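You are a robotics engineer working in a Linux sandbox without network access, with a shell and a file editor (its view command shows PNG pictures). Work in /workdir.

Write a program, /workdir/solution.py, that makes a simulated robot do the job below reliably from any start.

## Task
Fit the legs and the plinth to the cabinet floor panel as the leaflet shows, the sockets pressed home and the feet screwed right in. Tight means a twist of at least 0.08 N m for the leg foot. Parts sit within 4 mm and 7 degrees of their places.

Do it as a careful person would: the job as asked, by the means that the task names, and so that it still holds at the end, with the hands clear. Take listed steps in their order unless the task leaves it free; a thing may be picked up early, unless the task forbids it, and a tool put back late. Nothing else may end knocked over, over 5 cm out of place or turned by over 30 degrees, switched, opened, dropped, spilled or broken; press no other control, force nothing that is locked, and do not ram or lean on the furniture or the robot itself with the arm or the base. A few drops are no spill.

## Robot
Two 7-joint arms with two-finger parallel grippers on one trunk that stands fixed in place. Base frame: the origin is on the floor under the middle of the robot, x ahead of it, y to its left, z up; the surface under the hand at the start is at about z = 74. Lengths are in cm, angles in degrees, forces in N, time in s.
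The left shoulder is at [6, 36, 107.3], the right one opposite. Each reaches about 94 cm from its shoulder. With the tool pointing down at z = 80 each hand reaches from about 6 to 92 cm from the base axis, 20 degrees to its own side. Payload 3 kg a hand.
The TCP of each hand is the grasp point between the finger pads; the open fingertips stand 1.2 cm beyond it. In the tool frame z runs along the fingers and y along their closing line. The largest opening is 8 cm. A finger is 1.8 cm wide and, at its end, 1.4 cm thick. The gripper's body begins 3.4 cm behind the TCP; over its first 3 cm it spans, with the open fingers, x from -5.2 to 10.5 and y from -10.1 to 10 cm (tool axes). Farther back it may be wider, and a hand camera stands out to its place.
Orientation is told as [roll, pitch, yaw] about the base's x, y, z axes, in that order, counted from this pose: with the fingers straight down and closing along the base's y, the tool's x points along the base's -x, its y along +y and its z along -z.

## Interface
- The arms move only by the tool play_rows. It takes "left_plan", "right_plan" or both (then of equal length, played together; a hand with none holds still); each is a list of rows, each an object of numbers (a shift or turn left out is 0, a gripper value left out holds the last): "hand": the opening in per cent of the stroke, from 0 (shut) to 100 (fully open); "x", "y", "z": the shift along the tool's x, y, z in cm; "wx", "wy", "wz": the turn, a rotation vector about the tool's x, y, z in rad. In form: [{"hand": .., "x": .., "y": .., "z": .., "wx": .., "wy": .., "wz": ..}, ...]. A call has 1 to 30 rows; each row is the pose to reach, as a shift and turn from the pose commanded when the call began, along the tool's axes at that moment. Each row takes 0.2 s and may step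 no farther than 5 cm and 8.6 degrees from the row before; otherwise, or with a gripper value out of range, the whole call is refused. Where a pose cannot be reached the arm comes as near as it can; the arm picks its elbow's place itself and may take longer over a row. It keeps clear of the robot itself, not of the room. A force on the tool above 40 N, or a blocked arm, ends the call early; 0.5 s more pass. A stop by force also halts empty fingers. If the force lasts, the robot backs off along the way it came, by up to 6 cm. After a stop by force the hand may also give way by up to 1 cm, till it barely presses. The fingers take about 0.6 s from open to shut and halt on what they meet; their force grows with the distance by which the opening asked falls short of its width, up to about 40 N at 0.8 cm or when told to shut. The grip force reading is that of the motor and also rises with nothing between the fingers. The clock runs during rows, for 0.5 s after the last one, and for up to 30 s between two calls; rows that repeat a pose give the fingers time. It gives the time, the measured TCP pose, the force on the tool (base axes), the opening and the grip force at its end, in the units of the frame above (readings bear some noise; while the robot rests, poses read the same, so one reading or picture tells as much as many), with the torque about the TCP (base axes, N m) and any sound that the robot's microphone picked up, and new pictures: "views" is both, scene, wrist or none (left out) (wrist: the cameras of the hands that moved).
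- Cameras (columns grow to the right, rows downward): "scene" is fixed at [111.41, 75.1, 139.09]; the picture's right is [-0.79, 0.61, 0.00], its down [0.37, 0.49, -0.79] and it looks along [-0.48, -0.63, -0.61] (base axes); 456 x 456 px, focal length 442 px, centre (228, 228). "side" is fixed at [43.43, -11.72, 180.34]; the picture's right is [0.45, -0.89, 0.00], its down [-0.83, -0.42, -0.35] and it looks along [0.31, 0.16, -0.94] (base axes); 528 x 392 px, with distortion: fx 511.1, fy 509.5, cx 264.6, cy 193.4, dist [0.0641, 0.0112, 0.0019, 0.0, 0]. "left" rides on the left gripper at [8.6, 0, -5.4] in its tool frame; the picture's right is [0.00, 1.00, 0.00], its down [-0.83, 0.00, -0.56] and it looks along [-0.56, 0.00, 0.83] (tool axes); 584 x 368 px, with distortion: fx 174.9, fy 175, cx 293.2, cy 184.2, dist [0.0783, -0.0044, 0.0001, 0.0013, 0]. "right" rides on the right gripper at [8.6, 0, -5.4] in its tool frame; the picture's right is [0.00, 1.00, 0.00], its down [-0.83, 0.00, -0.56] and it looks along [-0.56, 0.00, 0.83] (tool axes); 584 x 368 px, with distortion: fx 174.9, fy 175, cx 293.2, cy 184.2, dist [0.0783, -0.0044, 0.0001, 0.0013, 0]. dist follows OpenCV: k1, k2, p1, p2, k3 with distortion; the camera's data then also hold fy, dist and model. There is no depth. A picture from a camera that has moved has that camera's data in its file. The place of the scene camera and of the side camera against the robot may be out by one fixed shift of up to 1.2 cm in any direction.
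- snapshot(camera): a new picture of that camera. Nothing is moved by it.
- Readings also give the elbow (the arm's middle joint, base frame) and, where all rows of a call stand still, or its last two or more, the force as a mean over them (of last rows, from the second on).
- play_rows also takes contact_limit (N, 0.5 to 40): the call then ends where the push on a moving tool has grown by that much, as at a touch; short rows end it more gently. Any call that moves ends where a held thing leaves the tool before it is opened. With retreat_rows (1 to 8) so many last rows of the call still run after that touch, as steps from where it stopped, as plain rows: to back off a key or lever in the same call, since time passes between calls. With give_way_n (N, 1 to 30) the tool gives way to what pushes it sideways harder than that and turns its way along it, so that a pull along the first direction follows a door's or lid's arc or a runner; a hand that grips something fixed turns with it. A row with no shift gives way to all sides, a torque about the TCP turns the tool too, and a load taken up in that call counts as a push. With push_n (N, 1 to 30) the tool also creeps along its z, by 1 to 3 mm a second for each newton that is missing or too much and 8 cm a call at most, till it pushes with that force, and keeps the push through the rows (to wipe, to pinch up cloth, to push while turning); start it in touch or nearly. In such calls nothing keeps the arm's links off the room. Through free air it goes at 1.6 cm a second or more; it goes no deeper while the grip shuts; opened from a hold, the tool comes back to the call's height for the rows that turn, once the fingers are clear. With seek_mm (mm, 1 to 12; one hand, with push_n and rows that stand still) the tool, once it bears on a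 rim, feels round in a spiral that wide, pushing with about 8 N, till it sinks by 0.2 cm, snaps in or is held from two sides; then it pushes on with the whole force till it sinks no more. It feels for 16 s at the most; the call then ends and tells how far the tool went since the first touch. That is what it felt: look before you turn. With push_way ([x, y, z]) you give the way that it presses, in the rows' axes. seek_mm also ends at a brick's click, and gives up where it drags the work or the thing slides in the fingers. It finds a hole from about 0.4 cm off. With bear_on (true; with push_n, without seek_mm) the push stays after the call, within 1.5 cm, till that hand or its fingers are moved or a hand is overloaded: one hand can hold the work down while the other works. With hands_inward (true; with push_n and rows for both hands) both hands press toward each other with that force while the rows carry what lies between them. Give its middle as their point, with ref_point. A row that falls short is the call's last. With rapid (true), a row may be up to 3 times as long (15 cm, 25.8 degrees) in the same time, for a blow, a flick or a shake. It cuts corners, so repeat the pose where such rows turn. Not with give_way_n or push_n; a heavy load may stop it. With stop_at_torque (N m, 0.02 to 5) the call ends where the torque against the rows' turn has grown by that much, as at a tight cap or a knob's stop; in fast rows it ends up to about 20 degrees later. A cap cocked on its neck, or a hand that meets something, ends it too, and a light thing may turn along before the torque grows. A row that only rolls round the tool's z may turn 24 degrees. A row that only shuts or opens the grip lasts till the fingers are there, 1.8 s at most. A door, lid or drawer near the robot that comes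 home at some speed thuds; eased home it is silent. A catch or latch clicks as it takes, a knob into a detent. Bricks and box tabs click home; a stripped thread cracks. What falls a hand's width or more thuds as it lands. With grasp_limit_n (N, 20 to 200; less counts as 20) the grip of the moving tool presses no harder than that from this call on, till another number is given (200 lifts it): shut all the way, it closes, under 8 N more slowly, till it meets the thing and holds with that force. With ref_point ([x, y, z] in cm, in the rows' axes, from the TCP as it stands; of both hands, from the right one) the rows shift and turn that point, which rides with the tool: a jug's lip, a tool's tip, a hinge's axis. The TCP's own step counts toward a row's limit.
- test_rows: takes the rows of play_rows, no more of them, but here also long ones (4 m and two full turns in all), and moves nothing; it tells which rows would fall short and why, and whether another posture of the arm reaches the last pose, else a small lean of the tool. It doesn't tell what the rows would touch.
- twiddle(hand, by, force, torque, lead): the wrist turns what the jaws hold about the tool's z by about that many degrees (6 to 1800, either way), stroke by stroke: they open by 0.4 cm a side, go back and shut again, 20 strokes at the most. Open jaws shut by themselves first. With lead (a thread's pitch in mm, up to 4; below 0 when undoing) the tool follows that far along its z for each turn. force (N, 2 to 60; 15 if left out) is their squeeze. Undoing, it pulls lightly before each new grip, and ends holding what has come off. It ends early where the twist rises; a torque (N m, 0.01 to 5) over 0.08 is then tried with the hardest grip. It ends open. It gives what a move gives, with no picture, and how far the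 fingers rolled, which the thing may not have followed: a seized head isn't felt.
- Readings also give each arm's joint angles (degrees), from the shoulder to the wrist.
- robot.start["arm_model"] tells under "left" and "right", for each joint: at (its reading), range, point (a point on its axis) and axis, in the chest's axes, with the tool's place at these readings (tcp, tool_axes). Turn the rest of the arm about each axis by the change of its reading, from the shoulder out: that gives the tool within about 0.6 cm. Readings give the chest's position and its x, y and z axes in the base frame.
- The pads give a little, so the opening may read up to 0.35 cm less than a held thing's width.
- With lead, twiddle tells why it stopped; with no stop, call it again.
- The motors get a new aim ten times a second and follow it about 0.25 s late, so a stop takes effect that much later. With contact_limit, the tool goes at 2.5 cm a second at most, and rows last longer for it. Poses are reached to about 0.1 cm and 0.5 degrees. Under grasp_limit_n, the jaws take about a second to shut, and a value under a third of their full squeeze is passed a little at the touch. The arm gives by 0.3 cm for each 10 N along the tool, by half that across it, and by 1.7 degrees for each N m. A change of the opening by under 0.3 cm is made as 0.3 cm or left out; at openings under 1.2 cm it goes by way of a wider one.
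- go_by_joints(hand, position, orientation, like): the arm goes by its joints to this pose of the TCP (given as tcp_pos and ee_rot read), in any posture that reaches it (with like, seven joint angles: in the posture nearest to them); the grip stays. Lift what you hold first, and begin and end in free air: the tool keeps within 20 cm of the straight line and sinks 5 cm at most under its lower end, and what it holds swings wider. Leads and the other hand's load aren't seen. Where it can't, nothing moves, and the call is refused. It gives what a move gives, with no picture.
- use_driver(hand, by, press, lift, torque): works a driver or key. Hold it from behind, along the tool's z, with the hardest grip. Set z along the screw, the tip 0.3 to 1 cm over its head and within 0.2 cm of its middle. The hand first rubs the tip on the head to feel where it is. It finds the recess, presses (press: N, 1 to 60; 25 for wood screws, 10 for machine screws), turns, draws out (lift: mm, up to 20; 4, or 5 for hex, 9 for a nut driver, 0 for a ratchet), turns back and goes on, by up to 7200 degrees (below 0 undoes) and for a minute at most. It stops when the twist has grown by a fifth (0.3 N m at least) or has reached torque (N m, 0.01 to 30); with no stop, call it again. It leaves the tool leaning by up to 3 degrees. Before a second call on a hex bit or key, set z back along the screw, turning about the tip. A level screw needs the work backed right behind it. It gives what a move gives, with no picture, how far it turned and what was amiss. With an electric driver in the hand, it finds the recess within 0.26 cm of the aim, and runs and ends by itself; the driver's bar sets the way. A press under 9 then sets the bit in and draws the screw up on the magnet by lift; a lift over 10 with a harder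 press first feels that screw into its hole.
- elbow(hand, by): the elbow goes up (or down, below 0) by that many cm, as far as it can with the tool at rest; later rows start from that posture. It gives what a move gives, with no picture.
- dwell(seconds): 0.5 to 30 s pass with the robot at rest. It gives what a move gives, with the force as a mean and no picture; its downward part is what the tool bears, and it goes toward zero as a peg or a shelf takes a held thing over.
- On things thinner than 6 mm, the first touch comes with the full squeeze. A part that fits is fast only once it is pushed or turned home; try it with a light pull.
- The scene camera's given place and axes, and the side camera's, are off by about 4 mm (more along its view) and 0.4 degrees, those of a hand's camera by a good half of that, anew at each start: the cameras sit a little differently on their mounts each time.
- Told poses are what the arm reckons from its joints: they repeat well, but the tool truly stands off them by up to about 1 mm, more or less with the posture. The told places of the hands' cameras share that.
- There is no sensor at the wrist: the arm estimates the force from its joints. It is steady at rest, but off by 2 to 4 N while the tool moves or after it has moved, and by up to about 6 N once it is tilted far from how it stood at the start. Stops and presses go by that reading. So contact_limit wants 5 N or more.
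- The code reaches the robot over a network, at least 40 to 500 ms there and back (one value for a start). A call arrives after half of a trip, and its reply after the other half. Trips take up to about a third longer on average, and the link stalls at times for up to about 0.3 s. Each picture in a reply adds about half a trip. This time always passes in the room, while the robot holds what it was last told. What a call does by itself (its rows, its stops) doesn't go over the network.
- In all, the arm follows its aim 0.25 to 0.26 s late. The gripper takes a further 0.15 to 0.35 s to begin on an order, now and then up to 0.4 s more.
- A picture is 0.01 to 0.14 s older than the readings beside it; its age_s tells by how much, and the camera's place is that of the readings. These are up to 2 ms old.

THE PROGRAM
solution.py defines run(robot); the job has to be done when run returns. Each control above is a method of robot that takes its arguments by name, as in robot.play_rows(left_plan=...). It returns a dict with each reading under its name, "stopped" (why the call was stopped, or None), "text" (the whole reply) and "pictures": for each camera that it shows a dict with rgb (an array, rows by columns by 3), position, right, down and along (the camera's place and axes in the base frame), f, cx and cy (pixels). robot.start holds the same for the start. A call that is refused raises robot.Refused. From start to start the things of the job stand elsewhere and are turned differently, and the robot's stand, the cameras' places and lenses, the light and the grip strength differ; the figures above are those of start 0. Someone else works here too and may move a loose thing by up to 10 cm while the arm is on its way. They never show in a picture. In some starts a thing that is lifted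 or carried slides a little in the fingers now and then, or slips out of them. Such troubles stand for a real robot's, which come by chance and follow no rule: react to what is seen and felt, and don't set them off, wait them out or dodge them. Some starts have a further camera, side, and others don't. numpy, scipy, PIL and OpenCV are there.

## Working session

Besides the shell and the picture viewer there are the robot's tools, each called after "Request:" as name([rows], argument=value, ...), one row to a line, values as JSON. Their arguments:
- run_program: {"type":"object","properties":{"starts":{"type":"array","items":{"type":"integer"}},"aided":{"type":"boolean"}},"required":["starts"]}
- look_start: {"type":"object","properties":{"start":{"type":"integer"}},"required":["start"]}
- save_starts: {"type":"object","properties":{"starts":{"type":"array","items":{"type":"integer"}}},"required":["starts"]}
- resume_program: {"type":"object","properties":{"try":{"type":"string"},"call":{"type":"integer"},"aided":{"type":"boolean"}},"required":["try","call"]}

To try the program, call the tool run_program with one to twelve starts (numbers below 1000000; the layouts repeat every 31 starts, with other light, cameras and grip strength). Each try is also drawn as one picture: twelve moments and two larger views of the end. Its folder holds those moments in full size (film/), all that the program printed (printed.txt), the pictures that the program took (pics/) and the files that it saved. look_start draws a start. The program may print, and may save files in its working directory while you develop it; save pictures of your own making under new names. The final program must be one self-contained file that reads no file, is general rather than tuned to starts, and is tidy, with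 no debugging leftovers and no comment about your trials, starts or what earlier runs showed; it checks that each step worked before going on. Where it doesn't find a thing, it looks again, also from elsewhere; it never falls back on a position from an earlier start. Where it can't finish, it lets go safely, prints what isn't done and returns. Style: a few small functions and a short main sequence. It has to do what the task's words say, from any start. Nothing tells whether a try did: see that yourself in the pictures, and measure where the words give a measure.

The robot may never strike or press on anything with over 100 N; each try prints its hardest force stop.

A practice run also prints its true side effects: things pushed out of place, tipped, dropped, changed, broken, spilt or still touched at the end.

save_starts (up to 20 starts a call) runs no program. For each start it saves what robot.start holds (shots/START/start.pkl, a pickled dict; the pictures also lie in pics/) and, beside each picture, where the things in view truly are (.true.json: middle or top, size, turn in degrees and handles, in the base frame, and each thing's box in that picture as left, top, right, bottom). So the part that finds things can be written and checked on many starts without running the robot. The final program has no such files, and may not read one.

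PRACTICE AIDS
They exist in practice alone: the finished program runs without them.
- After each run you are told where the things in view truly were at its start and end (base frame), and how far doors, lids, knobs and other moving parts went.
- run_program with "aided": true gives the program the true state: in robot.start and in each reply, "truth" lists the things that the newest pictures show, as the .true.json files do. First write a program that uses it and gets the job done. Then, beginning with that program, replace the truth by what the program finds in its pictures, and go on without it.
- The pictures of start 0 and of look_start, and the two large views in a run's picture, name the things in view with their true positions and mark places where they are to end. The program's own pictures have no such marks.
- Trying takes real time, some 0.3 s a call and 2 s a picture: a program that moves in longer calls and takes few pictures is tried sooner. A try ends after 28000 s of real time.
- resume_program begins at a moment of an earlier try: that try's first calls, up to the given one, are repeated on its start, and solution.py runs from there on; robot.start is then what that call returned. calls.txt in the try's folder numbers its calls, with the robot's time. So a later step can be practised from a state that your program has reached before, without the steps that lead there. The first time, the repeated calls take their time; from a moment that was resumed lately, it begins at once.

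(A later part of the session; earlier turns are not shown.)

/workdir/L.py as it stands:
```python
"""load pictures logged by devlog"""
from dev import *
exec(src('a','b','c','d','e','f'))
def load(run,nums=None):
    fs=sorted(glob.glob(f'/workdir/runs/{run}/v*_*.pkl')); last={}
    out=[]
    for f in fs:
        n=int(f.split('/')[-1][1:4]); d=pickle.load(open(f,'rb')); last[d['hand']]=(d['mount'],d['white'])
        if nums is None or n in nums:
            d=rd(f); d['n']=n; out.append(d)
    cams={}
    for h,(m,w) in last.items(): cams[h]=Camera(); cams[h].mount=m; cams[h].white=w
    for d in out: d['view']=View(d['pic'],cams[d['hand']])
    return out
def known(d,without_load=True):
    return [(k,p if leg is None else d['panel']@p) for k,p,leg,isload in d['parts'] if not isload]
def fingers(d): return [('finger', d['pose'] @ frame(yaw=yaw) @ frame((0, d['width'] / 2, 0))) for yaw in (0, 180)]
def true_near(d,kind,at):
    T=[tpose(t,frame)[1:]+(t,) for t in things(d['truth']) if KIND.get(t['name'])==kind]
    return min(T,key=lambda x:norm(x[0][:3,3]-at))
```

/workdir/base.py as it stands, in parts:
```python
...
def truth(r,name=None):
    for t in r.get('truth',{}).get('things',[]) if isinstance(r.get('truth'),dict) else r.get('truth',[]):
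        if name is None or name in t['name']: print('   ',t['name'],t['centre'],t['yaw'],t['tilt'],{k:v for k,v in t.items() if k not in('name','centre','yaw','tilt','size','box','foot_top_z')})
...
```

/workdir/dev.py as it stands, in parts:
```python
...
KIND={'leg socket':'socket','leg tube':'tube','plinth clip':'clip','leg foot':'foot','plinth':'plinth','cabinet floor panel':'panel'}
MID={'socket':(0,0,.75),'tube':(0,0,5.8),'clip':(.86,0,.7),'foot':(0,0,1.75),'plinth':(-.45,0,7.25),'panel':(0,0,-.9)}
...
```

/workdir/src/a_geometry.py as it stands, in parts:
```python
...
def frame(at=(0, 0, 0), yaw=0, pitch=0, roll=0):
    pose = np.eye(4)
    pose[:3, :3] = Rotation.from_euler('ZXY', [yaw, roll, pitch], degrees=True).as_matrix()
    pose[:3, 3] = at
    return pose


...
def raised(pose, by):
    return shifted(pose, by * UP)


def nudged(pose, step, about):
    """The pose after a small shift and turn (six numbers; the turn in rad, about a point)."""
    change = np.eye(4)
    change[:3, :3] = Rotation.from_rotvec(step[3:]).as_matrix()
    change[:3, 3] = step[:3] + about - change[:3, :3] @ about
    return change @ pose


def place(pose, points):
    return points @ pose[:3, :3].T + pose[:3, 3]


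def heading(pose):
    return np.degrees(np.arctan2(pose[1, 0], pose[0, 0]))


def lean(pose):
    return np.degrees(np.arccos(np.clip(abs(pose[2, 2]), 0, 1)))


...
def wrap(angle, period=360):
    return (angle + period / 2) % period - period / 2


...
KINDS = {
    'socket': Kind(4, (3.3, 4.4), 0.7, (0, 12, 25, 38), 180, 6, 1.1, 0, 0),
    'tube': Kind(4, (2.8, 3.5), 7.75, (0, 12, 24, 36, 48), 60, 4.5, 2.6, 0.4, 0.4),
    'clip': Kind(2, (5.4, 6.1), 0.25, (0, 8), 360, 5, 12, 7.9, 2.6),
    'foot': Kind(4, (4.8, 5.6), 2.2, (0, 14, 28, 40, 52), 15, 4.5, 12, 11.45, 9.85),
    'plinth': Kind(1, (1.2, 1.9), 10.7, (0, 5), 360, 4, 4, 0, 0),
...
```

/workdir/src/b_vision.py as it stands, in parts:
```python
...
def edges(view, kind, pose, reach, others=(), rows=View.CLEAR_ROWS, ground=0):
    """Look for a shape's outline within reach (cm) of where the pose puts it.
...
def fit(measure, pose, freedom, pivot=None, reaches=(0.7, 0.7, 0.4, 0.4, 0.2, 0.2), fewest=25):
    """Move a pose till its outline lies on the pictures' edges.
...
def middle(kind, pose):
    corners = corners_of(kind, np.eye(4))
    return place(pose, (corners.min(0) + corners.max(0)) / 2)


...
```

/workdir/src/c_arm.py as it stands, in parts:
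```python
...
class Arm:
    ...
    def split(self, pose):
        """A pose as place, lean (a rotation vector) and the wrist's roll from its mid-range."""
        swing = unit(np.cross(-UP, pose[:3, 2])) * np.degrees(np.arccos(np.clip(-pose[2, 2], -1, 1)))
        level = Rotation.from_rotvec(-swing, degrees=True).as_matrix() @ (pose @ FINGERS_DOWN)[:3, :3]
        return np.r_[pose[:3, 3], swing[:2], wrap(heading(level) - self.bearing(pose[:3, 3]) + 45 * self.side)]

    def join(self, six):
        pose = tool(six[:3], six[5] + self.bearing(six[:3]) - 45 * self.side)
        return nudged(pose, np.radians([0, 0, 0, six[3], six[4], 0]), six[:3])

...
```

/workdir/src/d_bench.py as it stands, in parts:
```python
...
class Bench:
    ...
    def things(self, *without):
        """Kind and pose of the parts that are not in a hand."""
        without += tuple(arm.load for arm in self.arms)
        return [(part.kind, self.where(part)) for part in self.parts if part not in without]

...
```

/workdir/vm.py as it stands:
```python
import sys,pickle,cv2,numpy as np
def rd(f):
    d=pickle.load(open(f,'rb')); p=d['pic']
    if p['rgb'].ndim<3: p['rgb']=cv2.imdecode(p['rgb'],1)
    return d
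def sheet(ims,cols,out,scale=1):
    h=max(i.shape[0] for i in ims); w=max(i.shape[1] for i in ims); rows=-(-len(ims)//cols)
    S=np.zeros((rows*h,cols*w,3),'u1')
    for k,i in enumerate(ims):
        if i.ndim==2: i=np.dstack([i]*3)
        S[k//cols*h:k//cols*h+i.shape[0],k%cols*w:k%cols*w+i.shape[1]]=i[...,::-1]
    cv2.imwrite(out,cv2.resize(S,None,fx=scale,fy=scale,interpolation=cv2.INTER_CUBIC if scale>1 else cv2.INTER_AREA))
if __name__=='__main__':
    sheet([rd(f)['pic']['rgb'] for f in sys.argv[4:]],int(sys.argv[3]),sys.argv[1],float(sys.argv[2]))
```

Request:
run_program(starts=[328,330,331,332,333,334], aided=true)

```text
start 328: the program ran to its end; ended at 1837 s after 667 calls; force stops 0; side effects: none; picture: runs/028_start328/film.png
truly, at the start (base frame, cm): cabinet floor panel middle [71.3, 7.1, 74.9], turned -87.0 degrees; leg tube middle [81.9, -11.7, 80.2], turned -89.0 degrees; leg tube middle [82.1, -17.7, 80.2], turned -89.0 degrees; leg tube middle [82.2, -23.7, 80.2], turned -89.0 degrees; leg tube middle [82.3, -29.7, 80.2], turned -89.0 degrees; plinth clip middle [84.3, 40.9, 77.1], turned -89.0 degrees; plinth clip middle [84.6, 31.9, 77.1], turned -88.0 degrees; plinth middle [76.8, 47.8, 83.6], turned 2.0 degrees; leg socket middle [67.4, 40.5, 77.1], turned -88.0 degrees; leg foot middle [63.5, -16.0, 76.1], turned -89.0 degrees; leg socket middle [67.7, 31.5, 77.1], turned -88.0 degrees; leg foot middle [69.5, -33.8, 75.8], turned 18.0 degrees; leg socket middle [75.4, 40.7, 77.1], turned -88.0 degrees; leg foot middle [72.5, -15.9, 76.1], turned -89.0 degrees; leg socket middle [75.7, 31.7, 77.1], turned -88.0 degrees; leg foot middle [72.7, -25.9, 76.1], turned -89.0 degrees
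truly, at the end (base frame, cm): cabinet floor panel middle [67.8, 6.6, 74.9], turned -91.0 degrees; leg tube middle [57.9, -2.0, 82.0], turned -153.0 degrees; leg tube middle [75.1, -2.4, 82.0], turned -151.0 degrees; leg tube middle [58.2, 15.6, 82.0], turned -31.0 degrees; leg tube middle [75.4, 15.3, 82.0], turned -91.0 degrees; plinth clip middle [76.1, 15.9, 79.1], turned -42.0 degrees; plinth clip middle [75.7, -3.0, 79.1], turned -137.0 degrees; plinth middle [79.6, 6.2, 83.0], turned -92.0 degrees; leg socket middle [75.4, 15.2, 76.5], turned 89.0 degrees; leg foot middle [75.4, 15.3, 87.4], turned -60.0 degrees; leg socket middle [57.9, -2.0, 76.6], turned -91.0 degrees; leg foot middle [57.9, -2.1, 87.4], turned -57.0 degrees; leg socket middle [75.1, -2.4, 76.6], turned 89.0 degrees; leg foot middle [75.1, -2.4, 87.4], turned -75.0 degrees; leg socket middle [58.2, 15.6, 76.5], turned -91.0 degrees; leg foot middle [58.2, 15.6, 87.4], turned -61.0 degrees
Trouble: a socket did not go into its place.
Trouble: a plinth did not go into its place.
The legs and the plinth are fitted.

start 330: the program ran to its end; ended at 1492 s after 497 calls; force stops 0; side effects: none; picture: runs/028_start330/film.png
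truly, at the start (base frame, cm): cabinet floor panel middle [72.5, 10.4, 74.9], turned -84.0 degrees; leg tube middle [83.2, -11.4, 80.2], turned -89.0 degrees; leg tube middle [83.4, -17.4, 80.2], turned -89.0 degrees; leg tube middle [83.5, -23.4, 80.2], turned -89.0 degrees; leg tube middle [83.6, -29.4, 80.2], turned -89.0 degrees; plinth clip middle [81.9, 43.0, 77.1], turned -87.0 degrees; plinth clip middle [82.4, 34.0, 77.1], turned -87.0 degrees; plinth middle [74.2, 49.7, 83.6], turned 3.0 degrees; leg socket middle [65.1, 42.2, 77.1], turned -87.0 degrees; leg foot middle [64.8, -15.8, 76.1], turned -89.0 degrees; leg socket middle [65.5, 33.2, 77.1], turned -87.0 degrees; leg foot middle [75.2, -34.3, 75.8], turned -155.0 degrees; leg socket middle [73.1, 42.6, 77.1], turned -87.0 degrees; leg foot middle [73.8, -15.6, 76.1], turned -89.0 degrees; leg socket middle [73.5, 33.6, 77.1], turned -87.0 degrees; leg foot middle [74.0, -25.6, 76.1], turned -89.0 degrees
truly, at the end (base frame, cm): cabinet floor panel middle [67.4, 10.2, 74.9], turned -87.0 degrees; leg tube middle [58.1, 1.0, 82.0], turned -90.0 degrees; leg tube middle [57.3, 18.6, 82.0], turned -89.0 degrees; leg tube middle [74.5, 19.3, 82.0], turned -88.0 degrees; leg tube middle [75.3, 1.7, 82.0], turned -87.0 degrees; plinth clip middle [75.3, 19.3, 79.1], turned -91.0 degrees; plinth clip middle [76.1, 1.7, 79.1], turned -91.0 degrees; plinth middle [79.2, 10.4, 83.0], turned -88.0 degrees; leg socket middle [75.3, 1.7, 76.5], turned 93.0 degrees; leg foot middle [74.5, 19.3, 87.4], turned -55.0 degrees; leg socket middle [57.3, 18.6, 76.6], turned -87.0 degrees; leg foot middle [58.1, 1.0, 87.4], turned -54.0 degrees; leg socket middle [74.5, 19.3, 76.5], turned 93.0 degrees; leg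 foot middle [75.3, 1.7, 87.4], turned -74.0 degrees; leg socket middle [58.1, 1.0, 76.6], turned -87.0 degrees; leg foot middle [57.4, 18.6, 87.4], turned -40.0 degrees
Trouble: the left hand did not get there: stopped in row 5 (left hand): the held thing left the tool; the commanded pose is now the measured one.
The legs and the plinth are fitted.

start 331: the program ran to its end; ended at 1226 s after 449 calls; force stops 0; side effects: none; picture: runs/028_start331/film.png
truly, at the start (base frame, cm): cabinet floor panel middle [72.4, 9.3, 74.9], turned -95.0 degrees; leg tube middle [80.5, -11.9, 80.2], turned -81.0 degrees; leg tube middle [81.5, -17.8, 80.2], turned -81.0 degrees; leg tube middle [82.4, -23.7, 80.2], turned -81.0 degrees; leg tube middle [83.4, -29.7, 80.2], turned -81.0 degrees; plinth clip middle [82.5, 42.2, 77.1], turned -92.0 degrees; plinth clip middle [82.2, 33.2, 77.1], turned -92.0 degrees; plinth middle [75.4, 49.6, 83.6], turned -2.0 degrees; leg socket middle [65.6, 42.8, 77.1], turned -92.0 degrees; leg foot middle [62.9, -18.8, 76.1], turned -81.0 degrees; leg socket middle [65.3, 33.8, 77.1], turned -92.0 degrees; leg foot middle [64.5, -28.6, 76.1], turned -81.0 degrees; leg socket middle [73.6, 42.6, 77.1], turned -92.0 degrees; leg foot middle [71.8, -17.3, 76.1], turned -81.0 degrees; leg socket middle [73.3, 33.6, 77.1], turned -92.0 degrees; leg foot middle [73.3, -27.2, 76.1], turned -81.0 degrees
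truly, at the end (base frame, cm): cabinet floor panel middle [67.5, 10.1, 74.9], turned -95.0 degrees; leg tube middle [75.8, 18.1, 82.0], turned -97.0 degrees; leg tube middle [74.2, 0.6, 82.0], turned -97.0 degrees; leg tube middle [58.6, 19.7, 82.0], turned -98.0 degrees; leg tube middle [57.0, 2.2, 82.0], turned -37.0 degrees; plinth clip middle [76.6, 18.0, 79.1], turned -98.0 degrees; plinth clip middle [75.0, 0.5, 79.1], turned -99.0 degrees; plinth middle [79.2, 8.8, 83.1], turned -95.0 degrees; leg socket middle [75.8, 18.1, 76.5], turned 85.0 degrees; leg foot middle [75.8, 18.1, 87.4], turned -56.0 degrees; leg socket middle [57.1, 2.2, 76.6], turned -95.0 degrees; leg foot middle [57.0, 2.2, 87.4], turned -41.0 degrees; leg socket middle [74.2, 0.6, 76.5], turned 85.0 degrees; leg foot middle [74.2, 0.6, 87.4], turned -75.0 degrees; leg socket middle [58.7, 19.7, 76.6], turned -95.0 degrees; leg foot middle [58.6, 19.7, 87.4], turned -58.0 degrees
The legs and the plinth are fitted.

start 332: the program ran to its end; ended at 1365 s after 444 calls; force stops 0; side effects: none; picture: runs/028_start332/film.png
truly, at the start (base frame, cm): cabinet floor panel middle [72.7, 11.9, 74.9], turned -90.0 degrees; leg tube middle [82.2, -11.5, 80.2], turned -81.0 degrees; leg tube middle [83.1, -17.4, 80.2], turned -81.0 degrees; leg tube middle [84.0, -23.3, 80.2], turned -81.0 degrees; leg tube middle [85.0, -29.2, 80.2], turned -81.0 degrees; plinth clip middle [76.7, 42.2, 77.1], turned -89.0 degrees; plinth clip middle [76.8, 33.2, 77.1], turned -89.0 degrees; plinth middle [69.2, 49.2, 83.6], turned 1.0 degrees; leg socket middle [59.8, 42.0, 77.1], turned -89.0 degrees; leg foot middle [64.5, -18.2, 76.1], turned -81.0 degrees; leg socket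 middle [59.9, 33.0, 77.1], turned -89.0 degrees; leg foot middle [66.1, -28.1, 76.1], turned -81.0 degrees; leg socket middle [67.8, 42.1, 77.1], turned -89.0 degrees; leg foot middle [73.4, -16.9, 76.1], turned -81.0 degrees; leg socket middle [67.9, 33.1, 77.1], turned -89.0 degrees; leg foot middle [75.0, -26.7, 76.1], turned -81.0 degrees
truly, at the end (base frame, cm): cabinet floor panel middle [68.4, 12.2, 74.9], turned -89.0 degrees; leg tube middle [58.8, 3.2, 82.0], turned -90.0 degrees; leg tube middle [58.6, 20.8, 82.0], turned -91.0 degrees; leg tube middle [75.8, 21.1, 82.0], turned -91.0 degrees; leg tube middle [76.0, 3.4, 82.0], turned -89.0 degrees; plinth clip middle [76.6, 21.0, 79.1], turned -91.0 degrees; plinth clip middle [76.8, 3.4, 79.1], turned -91.0 degrees; plinth middle [80.2, 12.1, 83.1], turned -89.0 degrees; leg socket middle [75.8, 21.1, 76.6], turned 91.0 degrees; leg foot middle [75.8, 21.1, 87.4], turned -49.0 degrees; leg socket middle [58.6, 20.8, 76.6], turned -89.0 degrees; leg foot middle [58.8, 3.2, 87.4], turned -52.0 degrees; leg socket middle [76.1, 3.4, 76.6], turned 91.0 degrees; leg foot middle [76.0, 3.4, 87.4], turned -62.0 degrees; leg socket middle [58.9, 3.2, 76.6], turned -89.0 degrees; leg foot middle [58.6, 20.8, 87.4], turned -41.0 degrees
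The legs and the plinth are fitted.

start 333: the program ran to its end; ended at 1117 s after 421 calls; force stops 0; side effects: none; picture: runs/028_start333/film.png
truly, at the start (base frame, cm): cabinet floor panel middle [73.8, 8.2, 74.9], turned -90.0 degrees; leg tube middle [84.3, -13.7, 80.2], turned -96.0 degrees; leg tube middle [83.6, -19.7, 80.2], turned -96.0 degrees; leg tube middle [83.0, -25.6, 80.2], turned -96.0 degrees; leg tube middle [82.3, -31.6, 80.2], turned -96.0 degrees; plinth clip middle [81.2, 37.6, 77.1], turned -98.0 degrees; plinth clip middle [79.9, 28.7, 77.1], turned -98.0 degrees; plinth middle [74.9, 45.7, 83.6], turned -8.0 degrees; leg socket middle [64.5, 40.0, 77.1], turned -98.0 degrees; leg foot middle [65.5, -15.6, 76.1], turned -96.0 degrees; leg socket middle [63.2, 31.1, 77.1], turned -98.0 degrees; leg foot middle [64.2, -35.1, 75.8], turned -58.0 degrees; leg socket middle [72.4, 38.9, 77.1], turned -98.0 degrees; leg foot middle [74.4, -16.6, 76.1], turned -96.0 degrees; leg socket middle [71.1, 30.0, 77.1], turned -98.0 degrees; leg foot middle [73.3, -26.5, 76.1], turned -96.0 degrees
truly, at the end (base frame, cm): cabinet floor panel middle [67.7, 8.8, 74.9], turned -90.0 degrees; leg tube middle [58.0, 0.0, 82.0], turned -91.0 degrees; leg tube middle [58.0, 17.6, 82.0], turned -92.0 degrees; leg tube middle [75.1, 0.0, 82.0], turned -92.0 degrees; leg tube middle [75.2, 17.6, 82.0], turned -90.0 degrees; plinth clip middle [76.0, 17.6, 79.1], turned -90.0 degrees; plinth clip middle [76.0, 0.0, 79.1], turned -90.0 degrees; plinth middle [79.4, 8.7, 83.1], turned -90.0 degrees; leg socket middle [75.2, 17.6, 76.5], turned 90.0 degrees; leg foot middle [75.1, 17.6, 87.4], turned -66.0 degrees;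 leg socket middle [58.0, 0.0, 76.6], turned -90.0 degrees; leg foot middle [58.0, 0.0, 87.4], turned -122.0 degrees; leg socket middle [75.2, 0.0, 76.5], turned 90.0 degrees; leg foot middle [75.1, 0.0, 87.4], turned -83.0 degrees; leg socket middle [58.0, 17.6, 76.6], turned -90.0 degrees; leg foot middle [58.0, 17.6, 87.4], turned -56.0 degrees
The legs and the plinth are fitted.

start 334: the program ran to its end; ended at 1272 s after 438 calls; force stops 0; side effects: none; picture: runs/028_start334/film.png
truly, at the start (base frame, cm): cabinet floor panel middle [72.7, 14.1, 74.9], turned -88.0 degrees; leg tube middle [82.7, -6.1, 80.2], turned -89.0 degrees; leg tube middle [82.8, -12.1, 80.2], turned -89.0 degrees; leg tube middle [82.8, -18.1, 80.2], turned -89.0 degrees; leg tube middle [82.9, -24.1, 80.2], turned -89.0 degrees; plinth clip middle [81.8, 45.3, 77.1], turned -106.0 degrees; plinth clip middle [79.4, 36.7, 77.1], turned -106.0 degrees; plinth middle [76.6, 54.1, 83.6], turned -16.0 degrees; leg socket middle [65.5, 49.9, 77.1], turned -106.0 degrees; leg foot middle [64.2, -10.3, 76.1], turned -89.0 degrees; leg socket middle [63.1, 41.2, 77.1], turned -106.0 degrees; leg foot middle [64.4, -20.3, 76.1], turned -89.0 degrees; leg socket middle [73.2, 47.7, 77.1], turned -106.0 degrees; leg foot middle [73.2, -10.2, 76.1], turned -89.0 degrees; leg socket middle [70.8, 39.1, 77.1], turned -106.0 degrees; leg foot middle [75.7, -29.5, 75.7], turned 54.0 degrees
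truly, at the end (base frame, cm): cabinet floor panel middle [68.9, 15.0, 74.9], turned -88.0 degrees; leg tube middle [76.0, 24.1, 82.0], turned -90.0 degrees; leg tube middle [59.5, 5.8, 82.0], turned -90.0 degrees; leg tube middle [58.8, 23.3, 82.0], turned -90.0 degrees; leg tube middle [76.7, 6.5, 82.0], turned -89.0 degrees; plinth clip middle [76.8, 24.1, 79.1], turned -88.0 degrees; plinth clip middle [77.5, 6.5, 79.1], turned -88.0 degrees; plinth middle [80.6, 15.5, 83.0], turned -88.0 degrees; leg socket middle [76.0, 24.1, 76.6], turned 92.0 degrees; leg foot middle [76.0, 24.0, 87.4], turned -58.0 degrees; leg socket middle [59.5, 5.8, 76.6], turned -88.0 degrees; leg foot middle [76.7, 6.5, 87.4], turned -72.0 degrees; leg socket middle [76.7, 6.5, 76.5], turned 92.0 degrees; leg foot middle [58.8, 23.3, 87.4], turned -60.0 degrees; leg socket middle [58.8, 23.4, 76.6], turned -88.0 degrees; leg foot middle [59.5, 5.8, 87.4], turned 9.0 degrees
The legs and the plinth are fitted.
```

```bash
cd /workdir; s() { sed -E 's/ +/ /g; s/ <- assemble.*//; s/\[ /[/g; s/; the commanded.*//' | cut -c1-${1:-200}; }; grep -n "UPSET" runs/028_start328/log.txt | s 100; awk '/next_move plinth/,0' runs/028_start328/log.txt | grep -v "travel\|search\|sits.*\(socket\|tube\|foot\)" | s 180 | head -75
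```

```text
111:546s #209 UPSET a socket did not go into its place put_on <- fit_parts
367:1691s #594 UPSET a plinth did not go into its place put_on <- fit_parts
1585s #545 next_move plinth [76.83 48.02 76.35] -> leg 0 left tilt 5 cost 0.3
1595s #549 sight v111 moved 0.04 err[0.02 -0.21 0. ] yaw-0.4 lean0.2/0
1598s #551 sight v112 moved 0.09 err[0.02 -0.13 -0. ] yaw-0.7 lean0.1/0
1603s #554 grip {} [76.82, 48.13, 88.35] F [-0.8, 1.1, 0.1] w 1.59 
1610s #558 follow_panel v113 q0.66 err[-0.36 0.27 0. ] yaw2.4 lean0.0/0
1612s #560 check_load v114 plinth q0.75 w1.58 err[0.1 -1.89 2.16] yaw0.0 lean0.1/16
1612s #560 follow_panel v114 q0.73 err[-0.31 0.17 0. ] yaw2.0 lean0.0/0
1616s #562 go {'contact_limit': 8} [79.76, 6.98, 93.22] F [0.8, -0.1, -1.7] w 1.58 row 6 (left hand): dF
1618s #564 go {'contact_limit': 8} [79.64, 7.06, 93.14] F [0.5, -0.6, -1.8] w 1.58 row 3 (left hand): dF
1618s #564 sink h5.06 off[-0.01 0.08]
1635s #565 press {'push_n': 8, 'seek_mm': 6} [79.11, 7.29, 92.79] F [1.4, -2.5, 5.1] w 1.58 {'the left tool went since the first touch': [-0.52, 0.28, -0.36]}
1635s #565 feel_way h4.71
1636s #566 go {'contact_limit': 8} [79.19, 7.39, 92.8] F [3.4, -1.1, -2.0] w 1.58 row 3 (left hand): dF
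1636s #566 sink h4.72 off[-0.46 0.41]
1640s #569 follow_panel v115 q0.68 err[-0.28 0.08 0. ] yaw1.5 lean0.0/0
1642s #571 check_load v116 plinth q0.67 w1.58 err[0.06 -1.3 2.38] yaw-0.9 lean0.1/10
1642s #571 follow_panel v116 q0.82 err[-0.01 -0.13 0. ] yaw0.1 lean0.0/0
1646s #573 go {'contact_limit': 8} [80.0, 6.18, 93.89] F [-1.1, 0.4, -2.4] w 1.58 row 6 (left hand): dF
1648s #574 go {'contact_limit': 8} [79.92, 6.3, 93.51] F [0.9, 1.0, -2.7] w 1.58 row 3 (left hand): dF
1649s #575 go {'contact_limit': 8} [79.97, 6.35, 93.25] F [1.4, 0.5, -2.8] w 1.58 row 2 (left hand): dF
1651s #577 go {'contact_limit': 8} [80.04, 6.52, 92.91] F [0.2, 0.0, -4.3] w 1.58 row 3 (left hand): dF
1653s #578 go {'contact_limit': 8} [80.1, 6.54, 92.58] F [-0.3, 0.6, -2.4] w 1.58 row 4 (left hand): dF
1654s #579 go {'contact_limit': 8} [80.11, 6.59, 92.35] F [0.9, 1.7, -2.0] w 1.58 row 4 (left hand): dF
1655s #580 go {'contact_limit': 8} [80.09, 6.54, 92.29] F [0.9, 1.7, -0.9] w 1.58 row 4 (left hand): dF
1655s #580 sink h4.16 off[0.19 0.27]
1660s #581 press {'push_n': 8, 'seek_mm': 6} [80.21, 7.02, 91.48] F [1.3, 2.0, 0.2] w 1.58 row 10 (left hand): it sank and bears agai {'the left tool went since the first touch': [
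1660s #581 feel_way h3.35
1661s #582 go {'contact_limit': 8} [80.2, 7.0, 91.5] F [1.7, 1.8, -0.7] w 1.58 row 3 (left hand): dF
1661s #582 sink h3.37 off[0.3 0.73]
1665s #585 follow_panel v117 q0.83 err[-0.02 -0.22 0. ] yaw-0.1 lean0.0/0
1668s #587 check_load v118 plinth q0.65 w1.58 err[0.13 0.06 2.43] yaw-0.0 lean0.5/2
1668s #587 follow_panel v118 q0.84 err[0.02 -0.21 0. ] yaw-0.2 lean0.0/0
1674s #590 go {'contact_limit': 8} [79.99, 6.14, 91.55] F [1.2, 1.0, -1.5] w 1.58 row 6 (left hand): dF
1675s #591 go {'contact_limit': 8} [79.99, 6.09, 91.53] F [0.9, 1.8, -2.7] w 1.58 row 4 (left hand): dF
1675s #591 sink h3.31 off[0.06 -0.04]
1688s #592 press {'push_n': 8, 'seek_mm': 6} [79.96, 6.65, 90.56] F [0.8, 1.6, -2.0] w 1.58 row 10 (left hand): it sank and bears agai {'the left tool went since the first touch': 
1688s #592 feel_way h2.34
1689s #593 go {'contact_limit': 8} [79.96, 6.65, 90.56] F [0.9, 1.7, -2.3] w 1.58 row 3 (left hand): dF
1689s #593 sink h2.34 off[0.03 0.52]
1691s #594 UPSET a plinth did not go into its place put_on <- fit_parts
1700s #597 go {'contact_limit': 8} [76.99, 41.97, 91.15] F [0.2, -1.0, -2.6] w 1.58 row 12 (left hand): dF
1702s #598 go {'contact_limit': 8} [76.9, 42.01, 91.13] F [0.3, -1.2, -0.7] w 1.58 row 3 (left hand): dF
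1703s #599 grip {} [76.9, 42.02, 91.14] F [0.2, -1.1, 0.1] w 2.98 
1704s #600 put_back plinth[76.8 41.5 83.6]y2t0
1717s #606 follow_panel v120 q0.92 err[-0.01 -0.17 0. ] yaw-0.1 lean0.0/0
1717s #606 refind_panel err[-0.01 -0.17 0. ] yaw-0.1 lean0.0/0
1752s #625 sits v128 clip 1 q0.44 err[0.28 0.48 0. ] yaw45.9 lean0.0/0
1752s #625 sits v128 clip 0 q0.46 err[0.22 -0.83 0. ] yaw-49.1 lean0.0/0
1784s #640 next_move plinth [76.67 42.06 76.34] -> leg 0 left tilt 5 cost 3.8
1792s #642 sight v133 moved 0.06 err[-0.07 0.02 -0.01] yaw-0.1 lean0.7/0
1795s #644 sight v134 moved 0.03 err[-0.07 -0.01 -0.02] yaw-0.1 lean0.6/0
1800s #647 grip {} [76.73, 41.9, 88.37] F [1.3, 1.3, 0.4] w 1.59 
1813s #653 follow_panel v135 q0.85 err[-0. -0.09 0. ] yaw-0.1 lean0.0/0
1817s #656 check_load v136 plinth q0.94 w1.59 err[0.03 -0.02 -0.26] yaw0.1 lean0.4/0
1817s #656 follow_panel v136 q0.80 err[-0.03 -0.08 0. ] yaw-0.0 lean0.0/0
1823s #659 sink h-0.08 off[-0.01 -0.04]
1824s #660 sink h-0.14 off[0.01 -0.06]
1825s #661 grip {} [79.97, 6.25, 87.66] F [0.3, 0.3, 0.0] w 3.0 
1827s #663 follow_panel v137 q0.86 err[-0.01 -0.07 0. ] yaw-0.0 lean0.0/0
1827s #663 sits v137 plinth 0 q0.66 err[-0.04 0.11 0.05] yaw1.0 lean0.0/0
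1827s #663 inspect True plinth 0 plinth[79.6 6.2 83. ]y-92t0
1827s #663 assemble done
1829s #664 grip {} [80.01, 6.2, 92.69] F [-0.2, 0.9, -1.1] w 4.4 
```

```bash
cd /workdir; s() { sed -E 's/ +/ /g; s/ <- assemble.*//; s/\[ /[/g; s/; the commanded.*//' | cut -c1-${1:-200}; }; python3 - <<'E'
for l in open('runs/028_start328/truth.txt'):
    n,t,r=l.split(' ',2)
    if 540<=int(n)<=562: print(n,t,[x for x in eval(r) if x[0] in('plinth','panel')])
E
grep -E "check_load" runs/028_start328/log.txt | s 120; sed -n 20,50p runs/028_start328/log.txt | grep -v travel | s 170; python3 vm.py o.png 1 2 runs/028_start328/v11[2346]_*.pkl
```

```text
540 1469.7 [('panel', [67.2, 7.1, 74.9], -87.0, 0), ('plinth', [76.8, 47.8, 83.6], 2.0, 0)]
541 1532.8 [('panel', [67.2, 7.1, 74.9], -87.0, 0), ('plinth', [76.8, 47.8, 83.6], 2.0, 0)]
542 1582.2 [('panel', [67.8, 6.6, 74.9], -91.0, 0), ('plinth', [76.8, 47.8, 83.6], 2.0, 0)]
543 1583.4 [('panel', [67.8, 6.6, 74.9], -91.0, 0), ('plinth', [76.8, 47.8, 83.6], 2.0, 0)]
544 1585.1 [('panel', [67.8, 6.6, 74.9], -91.0, 0), ('plinth', [76.8, 47.8, 83.6], 2.0, 0)]
545 1585.1 [('panel', [67.8, 6.6, 74.9], -91.0, 0), ('plinth', [76.8, 47.8, 83.6], 2.0, 0)]
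546 1589.3 [('panel', [67.8, 6.6, 74.9], -91.0, 0), ('plinth', [76.8, 47.8, 83.6], 2.0, 0)]
547 1591.7 [('panel', [67.8, 6.6, 74.9], -91.0, 0), ('plinth', [76.8, 47.8, 83.6], 2.0, 0)]
548 1594.7 [('panel', [67.8, 6.6, 74.9], -91.0, 0), ('plinth', [76.8, 47.8, 83.6], 2.0, 0)]
549 1594.7 [('panel', [67.8, 6.6, 74.9], -91.0, 0), ('plinth', [76.8, 47.8, 83.6], 2.0, 0)]
550 1598.0 [('panel', [67.8, 6.6, 74.9], -91.0, 0), ('plinth', [76.8, 47.8, 83.6], 2.0, 0)]
551 1598.0 [('panel', [67.8, 6.6, 74.9], -91.0, 0), ('plinth', [76.8, 47.8, 83.6], 2.0, 0)]
552 1599.4 [('panel', [67.8, 6.6, 74.9], -91.0, 0), ('plinth', [76.8, 47.8, 83.6], 2.0, 0)]
553 1602.0 [('panel', [67.8, 6.6, 74.9], -91.0, 0), ('plinth', [76.8, 47.8, 83.6], 2.0, 0)]
554 1603.4 [('panel', [67.8, 6.6, 74.9], -91.0, 0), ('plinth', [76.8, 47.7, 83.7], 2.0, 0)]
555 1605.0 [('panel', [67.8, 6.6, 74.9], -91.0, 0), ('plinth', [76.8, 47.8, 84.5], 2.0, 0)]
556 1608.8 [('panel', [67.8, 6.6, 74.9], -91.0, 0), ('plinth', [79.3, 7.3, 96.9], -89.0, 2)]
557 1609.9 [('panel', [67.8, 6.6, 74.9], -91.0, 0), ('plinth', [79.2, 7.4, 96.6], -89.0, 0)]
558 1609.9 [('panel', [67.8, 6.6, 74.9], -91.0, 0), ('plinth', [79.2, 7.4, 96.6], -89.0, 0)]
559 1612.2 [('panel', [67.8, 6.6, 74.9], -91.0, 0), ('plinth', [79.2, 9.0, 88.6], -89.0, 16)]
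560 1612.2 [('panel', [67.8, 6.6, 74.9], -91.0, 0), ('plinth', [79.2, 9.0, 88.6], -89.0, 16)]
561 1613.3 [('panel', [67.8, 6.6, 74.9], -91.0, 0), ('plinth', [79.1, 8.9, 87.9], -89.0, 16)]
562 1615.5 [('panel', [67.8, 6.6, 74.9], -91.0, 0), ('plinth', [79.3, 8.6, 85.7], -89.0, 12)]
126s #59 check_load v20 socket q0.77 w3.6 err[0.04 -0.04 0.03] yaw0.1 lean0.3/0
191s #97 check_load v28 socket q0.70 w3.6 err[0.05 0.04 -0.08] yaw-0.4 lean0.4/0
224s #117 check_load v32 socket q0.96 w4.08 err[-0.04 -0.26 0.01] yaw0.5 lean0.1/0
260s #138 check_load v36 socket q0.64 w4.04 err[0.03 -0.01 0.01] yaw8.2 lean0.6/0
356s #162 check_load v37 socket q0.63 w4.0 err[-0.01 0.11 0.06] yaw11.9 lean0.3/2
451s #186 check_load v38 socket q0.46 w3.9 err[-0.04 0.16 0.03] yaw16.6 lean0.2/2
707s #270 check_load v55 socket q0.78 w3.6 err[-0.07 0.04 0.08] yaw-0.4 lean0.4/1
751s #298 check_load v62 tube q0.94 w3.16 err[0.27 0.17 0.06] yaw3.9 lean7.8/8
785s #323 check_load v67 tube q0.85 w3.2 err[0.17 0.14 0.05] yaw-6.9 lean3.5/4
826s #351 check_load v72 tube q0.93 w3.2 err[0.13 0.02 -0.14] yaw-9.9 lean0.0/0
869s #381 check_load v77 tube q0.98 w3.11 err[0.15 0.04 0.09] yaw0.3 lean0.2/0
905s #402 check_load v81 clip q0.75 w5.76 err[0.04 -0.05 -0.02] yaw-1.1 lean0.1/1
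936s #420 check_load v85 clip q0.73 w5.75 err[-0.02 -0.27 0.03] yaw-0.1 lean0.3/1
971s #440 check_load v89 foot q0.75 w5.27 err[-0.04 -0.06 0. ] yaw0.0 lean0.3/0
1001s #459 check_load v93 foot q0.68 w5.22 err[0.1 -0.05 0.01] yaw0.0 lean0.2/0
1026s #477 check_load v97 foot q0.87 w5.24 err[0.03 -0.02 0.04] yaw-0.0 lean0.3/0
1054s #496 check_load v101 foot q0.45 w5.25 err[-0.04 -0.05 -0.13] yaw0.0 lean0.0/5
1612s #560 check_load v114 plinth q0.75 w1.58 err[0.1 -1.89 2.16] yaw0.0 lean0.1/16
1642s #571 check_load v116 plinth q0.67 w1.58 err[0.06 -1.3 2.38] yaw-0.9 lean0.1/10
1668s #587 check_load v118 plinth q0.65 w1.58 err[0.13 0.06 2.43] yaw-0.0 lean0.5/2
1817s #656 check_load v136 plinth q0.94 w1.59 err[0.03 -0.02 -0.26] yaw0.1 lean0.4/0
138s #68 inspect True socket 2 socket[60.9 15.4 76.6]y-87t0
138s #68 pull_needed 3.75
148s #72 follow_panel v22 q1.00 err[0.05 -0.01 -0. ] yaw0.2 lean0.0/0
148s #72 sight v22 moved 0.01 err[0.08 0.03 -0.06] yaw0.2 lean0.0/0
151s #74 follow_panel v23 q0.92 err[0.1 0.02 -0. ] yaw0.2 lean0.0/0
151s #74 sight v23 moved 0.02 err[0.13 0.07 -0.07] yaw-0.1 lean0.0/0
157s #77 grip {} [61.02, 15.48, 77.69] F [-0.2, 1.0, 1.8] w 4.15 
161s #79 grip {} [57.29, 15.45, 77.73] F [0.5, -0.2, -0.6] w 5.55 
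169s #84 follow_panel v25 q0.96 err[0.02 -0.03 -0. ] yaw-0.2 lean0.0/0
169s #84 refind_panel err[0.02 -0.03 -0. ] yaw-0.2 lean0.0/0
169s #84 next_move socket [67.72 31.36 76.4 ] -> leg 3 left tilt 0 cost 0.1
178s #89 sight v26 moved 0.02 err[0.03 -0.15 0.05] yaw-0.6 lean0.0/0
181s #91 sight v27 moved 0.04 err[0.01 -0.12 0.05] yaw-0.7 lean0.0/0
187s #94 grip {} [67.77, 31.39, 78.26] F [1.4, -0.4, 0.0] w 3.6 
191s #97 check_load v28 socket q0.70 w3.6 err[0.05 0.04 -0.08] yaw-0.4 lean0.4/0
191s #97 follow_panel v28 q0.93 err[-0.02 -0.12 -0. ] yaw-0.3 lean0.0/0
197s #100 sink h0.88 off[0. 0.04]
200s #101 press {'push_n': 30, 'give_way_n': 3} [58.61, -2.28, 77.67] F [-1.0, 2.6, 29.3] w 3.6 {'heard': 'snap'}
203s #104 grip {} [58.41, -2.16, 77.68] F [-1.1, 0.5, 0.8] w 5.0 
205s #106 follow_panel v29 q0.96 err[0.02 -0.17 -0. ] yaw-0.4 lean0.0/0
205s #106 sits v29 socket 3 q0.93 err[0.09 -0.06 -0.05] yaw-0.4 lean0.0/1
205s #106 inspect True socket 3 socket[58.3 -2.2 76.6]y-86t1
205s #106 next_move socket [67.48 40.33 76.4 ] -> leg 0 left tilt 12 cost 2.3
208s #108 sight v30 moved 0.08 err[0.06 -0.1 0.05] yaw-0.5 lean0.0/0
211s #110 sight v31 moved 0.03 err[0.03 -0.11 0.05] yaw-0.3 lean0.0/0
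216s #113 grip {} [67.46, 40.4, 78.47] F [0.8, 1.6, 0.1] w 4.08 
224s #117 check_load v32 socket q0.96 w4.08 err[-0.04 -0.26 0.01] yaw0.5 lean0.1/0
224s #117 follow_panel v32 q0.98 err[0.03 -0.23 -0. ] yaw-0.3 lean0.0/0
230s #120 sink h0.88 off[-0.01 -0.03]
```

View /workdir/o.png

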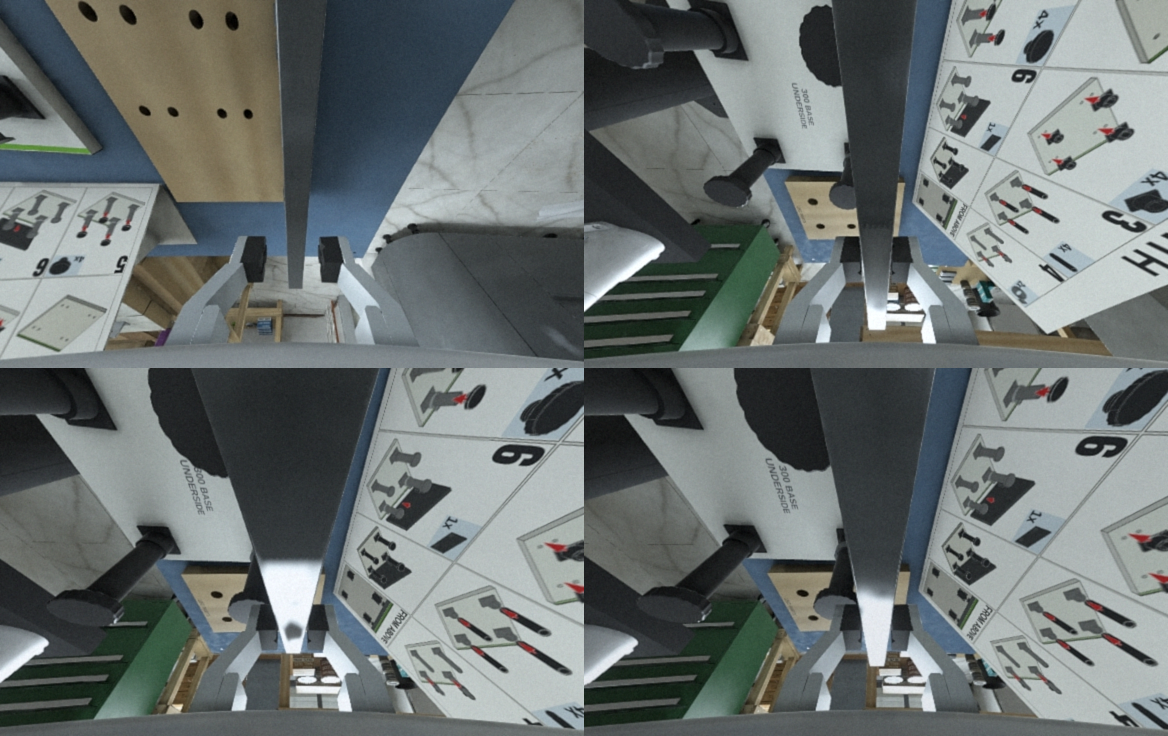

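```bash
cd /workdir; cat > h21.py <<'E'
from L import *
rows=[]
for run in sorted(glob.glob('runs/02[1478]_*')):
    for f in sorted(glob.glob(run+'/v*_line_up.pkl')):
        d=pickle.load(open(f,'rb')); k=d['load']; P=d['pose']@d['held']; c=place(P,np.array(MID[k],float))
        T=[t for t in things(d['truth']) if KIND.get(t['name'])==k]
        if not T: continue
        t=min(T,key=lambda t:norm(t['centre']-c)); e=d['pose'][:3,:3].T@(t['centre']-c); yaw=wrap(t['yaw']+90-heading(P),{'socket':180,'tube':1e-9,'foot':1e-9}.get(k,360))
        rows.append((k,run[5:],f.split('/')[-1][:4],e,yaw,t['tilt']-lean(P),d['width']))
for k in KINDS:
    R=[r for r in rows if r[0]==k and r[6]>1]; print(k,len(R))
    for r in R:
        if norm(r[3])>.45 or abs(r[4])>3 or abs(r[5])>2.5: print('  ',r[1],r[2],r[3],'yaw %.0f tilt %.0f w %.2f'%r[4:])
E
python3 h21.py; grep -oh "'heard': '[^']*'" runs/02[478]_*/log.txt | sort | uniq -c
```

```text
socket 110
   024_start10 v052 [ 0.22  0.12 -0.31] yaw 1 tilt 3 w 4.16
   028_start328 v036 [ 0.01 -0.03 -0.01] yaw -8 tilt -0 w 4.04
   028_start328 v037 [-0.1   0.01  0.04] yaw -12 tilt 2 w 4.00
   028_start328 v038 [-0.15  0.03  0.06] yaw -17 tilt 2 w 3.90
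tube 218
   021_start14 v054 [ 0.44  0.13 -0.06] yaw 0 tilt 1 w 3.10
   024_start19 v075 [0.57 0.04 1.8 ] yaw 0 tilt -0 w 3.16
   024_start19 v076 [0.58 0.04 1.73] yaw 0 tilt 0 w 3.16
   028_start328 v071 [0.04 0.14 1.65] yaw -0 tilt -0 w 3.20
   028_start328 v072 [0.07 0.1  1.65] yaw 0 tilt 0 w 3.20
clip 55
   021_start12 v063 [-0.57 -0.03 -0.04] yaw 0 tilt -0 w 5.75
   021_start12 v064 [-0.59  0.02  0.  ] yaw 1 tilt 9 w 5.75
   021_start12 v065 [-0.65 -0.04 -0.13] yaw -0 tilt 11 w 5.75
   021_start12 v071 [ 0.21 -0.03 -0.13] yaw -0 tilt 3 w 5.75
   021_start7 v063 [-0.51  0.   -0.1 ] yaw -2 tilt -0 w 5.76
   024_start19 v080 [-0.63  0.   -0.04] yaw 0 tilt 0 w 5.74
   024_start19 v081 [-0.56 -0.02 -0.05] yaw 0 tilt 0 w 5.74
   024_start19 v082 [-0.46  0.01  0.04] yaw 1 tilt 2 w 5.74
   027_start316 v065 [ 0.56 -0.05 -0.35] yaw -1 tilt 1 w 5.75
   027_start316 v066 [ 0.61 -0.11 -0.32] yaw -1 tilt 1 w 5.75
foot 85
   021_start14 v083 [-0.04  0.03  0.14] yaw -0 tilt 4 w 5.26
   021_start9 v102 [-0.07 -0.1   0.16] yaw -0 tilt 4 w 5.28
   027_start316 v086 [-0.57 -0.13  0.01] yaw 0 tilt 3 w 5.27
   027_start316 v087 [-0.62 -0.05  0.06] yaw -0 tilt 5 w 5.27
   027_start321 v082 [ 0.22  0.05 -0.04] yaw -0 tilt 5 w 5.27
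   027_start325 v082 [-0.05 -0.02 -0.01] yaw 0 tilt 3 w 5.20
   028_start328 v101 [-0.09  0.02 -0.11] yaw -0 tilt 5 w 5.25
   028_start330 v102 [0.86 0.09 0.16] yaw 0 tilt 5 w 5.28
   028_start332 v072 [ 0.13 -0.09  0.76] yaw 0 tilt -0 w 5.17
plinth 44
   021_start14 v094 [ 0.18 -0.04 -1.13] yaw -0 tilt -0 w 1.61
   021_start14 v095 [ 0.06 -0.05 -1.02] yaw -0 tilt -0 w 1.61
   028_start328 v113 [0.26 0.03 2.62] yaw -0 tilt -0 w 1.58
   028_start328 v114 [2.15 0.01 2.25] yaw -0 tilt 16 w 1.58
   028_start328 v115 [ 1.51 -0.    2.17] yaw 1 tilt 7 w 1.58
   028_start328 v116 [ 1.5  -0.01  2.3 ] yaw 1 tilt 10 w 1.58
   028_start328 v117 [ 0.07 -0.14  2.51] yaw 0 tilt 1 w 1.58
   028_start328 v118 [ 0.13 -0.15  2.52] yaw 0 tilt 2 w 1.58
     72 'heard': 'snap'
```

```bash
cd /workdir; cat h8.py; cat > h22.py <<'E'
"""plinth in hand: landscape"""
from L import *
for run,n in (('028_start328',113),('028_start328',114),('028_start328',116),('028_start328',118),('028_start328',135),('028_start328',136),('021_start14',94),('021_start14',95)):
    d=load(run,[n])[0]; v=d['view']; tp=d['pose']; before=tp@d['held']; oth=known(d)+fingers(d); t=true_near(d,'plinth',before[:3,3])[1]
    jaws=frame(tp[:3,3],heading(tp@frame(yaw=90))-90); R=[]
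    m=lambda at,reach:[edges(v,'plinth',at,reach,oth,rows=330)]
    for slid in np.arange(-1,3.2,.5):
        for tilt in range(-18,19,6):
            s=nudged(raised(before,-slid),np.r_[0,0,0,np.radians(tilt)*jaws[:3,1]],jaws[:3,3])
            p,q=fit(m,s,(0.1,0.03,0.5,0.1,3,0.2),jaws,(0.4,0.3,0.2,0.2,.1,.1),fewest=12); R.append((q,middle('plinth',p)-t['centre'],lean(p)))
    R.sort(key=lambda r:-r[0]); print(run,n,'true tilt',t['tilt'],len(m(before,.2)[0][0]),' | '.join(f'{q:.2f} {e} {l:.1f}' for q,e,l in R[:60:12]))
E
python3 h22.py
```

```text
"""sits / sight / check_load over the logged pictures"""
from L import *
import collections,types
import os; exec(os.environ.get('V',''),check_load.__globals__)
R=collections.defaultdict(list)
for run in sys.argv[1:]:
    ds=load(run,list(range(1,18))+[int(f.split('/')[-1][1:4]) for f in glob.glob(f'runs/{run}/v*_line_up.pkl')]); v0=[d['view'] for d in ds[:17]]
    for c in {v.camera for v in v0}: c.mount=np.eye(4)
    calibrate(v0,spot_panel(v0[:9])[0])
    for d in ds[17:]:
        v=d['view']; B=Bench.__new__(Bench); B.panel=d['panel']; B.parts=[]; arm=Arm.__new__(Arm); arm.load=None; B.arms=[arm]
        for k,p,leg,l in d['parts']:
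            q=Part(k,p); q.leg=leg; B.parts.append(q)
            if l: arm.load=q
        arm.pose,arm.held,arm.width=d['pose'],d['held'],d['width']
        def err(k,P):
            try: T,t=true_near(d,k,P[:3,3])
            except ValueError: return [9,9,9,9]
            return [*(place(P,np.array(MID[k],float))-t['centre']),wrap(heading(P)-heading(T),{'socket':180,'tube':60,'foot':1e-9}.get(k,360))]
        near=lambda P:min(P,key=lambda q:norm(middle(q.kind,B.where(q))-d['pose'][:3,3]+(0,0,5)))
        if d['tag']=='inspect' and 0:
            P=[q for q in B.parts if q.leg is not None]; top=list(KINDS)[max(list(KINDS).index(q.kind) for q in P)]
            q=near([q for q in P if q.kind==top]); B.follow_panel([v]); s=B.sits(q,[v]); R['sits',q.kind].append([s,0,0,0,0])
            if s<.55: print(run,d['n'],'sits',q.kind,round(s,2),np.array(err(q.kind,B.where(q))))
        if d['tag']=='line_up' and arm.load and (arm.pose@arm.held)[2,3]<75.8+KINDS[arm.load.kind].entry+KINDS[arm.load.kind].hover+2.5:
            try: s=check_load(B,arm,v)
            except Upset: continue
            e=err(arm.load.kind,arm.pose@arm.held)
            if norm(e[:3])>.33 or abs(e[3])>9 or s<.5: print(run,d['n'],'load',arm.load.kind,round(s,2),np.array(e))
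            if norm(e[:3])<3: R['load',arm.load.kind].append([s,*e])
for k in sorted(R):
    a=np.array(R[k]); print(k,len(a),'q min/mean',a[:,0].min().round(2),a[:,0].mean().round(2),'rms',np.sqrt((a[:,1:]**2).mean(0)))
028_start328 113 true tilt 0 19 0.69 [-0.02  0.53 -0.48] 4.6 | 0.59 [ 0.02 -1.29  1.58] 12.1 | 0.50 [ 0.01  0.03 -0.28] 1.0 | 0.43 [-0.05  1.32  0.84] 12.0 | 0.32 [-0.04  0.97  2.69] 12.7
028_start328 114 true tilt 16 16 0.92 [ 0.01  0.74 -0.32] 19.8 | 0.56 [ 0.04 -1.7   1.65] 2.0 | 0.38 [ 0.06 -3.11  3.59] 16.6 | 0.21 [ 0.06 -2.69  0.04] 6.3 | 0.13 [ 0.04 -1.82 -0.64] 0.5
028_start328 116 true tilt 10 16 0.75 [ 0.01 -1.    2.2 ] 3.1 | 0.47 [ 0.01 -1.73  1.62] 4.0 | 0.40 [-0.02 -0.8   0.55] 4.2 | 0.31 [ 0.05 -3.25  1.39] 17.3 | 0.20 [-0.01 -0.87  3.55] 6.2
028_start328 118 true tilt 2 16 0.83 [ 0.13 -0.58  3.59] 9.4 | 0.68 [ 0.14 -0.11  2.62] 2.2 | 0.51 [ 0.11 -1.99  0.93] 17.1 | 0.41 [ 0.12 -2.08  0.3 ] 15.6 | 0.31 [0.11 0.94 2.02] 9.6
028_start328 135 true tilt 4 17 1.00 [ 0.01 -0.31 -0.54] 5.7 | 0.62 [0.02 0.72 0.72] 8.2 | 0.35 [ 0.02 -0.73  1.  ] 12.9 | 0.26 [-0.04 -2.04 -1.16] 20.4 | 0.16 [ 0.02  0.77 -2.98] 5.9
028_start328 136 true tilt 0 16 1.00 [0.03 0.31 0.29] 3.8 | 0.85 [ 0.02 -0.68 -1.  ] 6.5 | 0.43 [ 0.04 -0.81  0.82] 13.2 | 0.22 [-0.02 -2.42 -2.29] 18.4 | 0.17 [ 0.03 -0.22 -1.68] 2.0
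021_start14 94 true tilt 2 26 1.00 [ 0.15  1.25 -0.33] 18.0 | 0.57 [ 0.16  0.63 -1.12] 7.7 | 0.11 [ 0.24  2.36 -2.65] 19.4 | 0.07 [ 0.04 -1.03 -4.08] 6.9 | 0.06 [ 0.01 -1.55 -2.47] 12.7
021_start14 95 true tilt 0 22 1.00 [ 0.11  1.37 -0.24] 18.5 | 0.52 [ 0.11  1.01 -0.85] 12.3 | 0.11 [ 0.08  0.67 -3.38] 5.6 | 0.08 [ 0.01 -0.8  -3.  ] 6.0 | 0.06 [ 0.   -0.88 -3.99] 5.9
```

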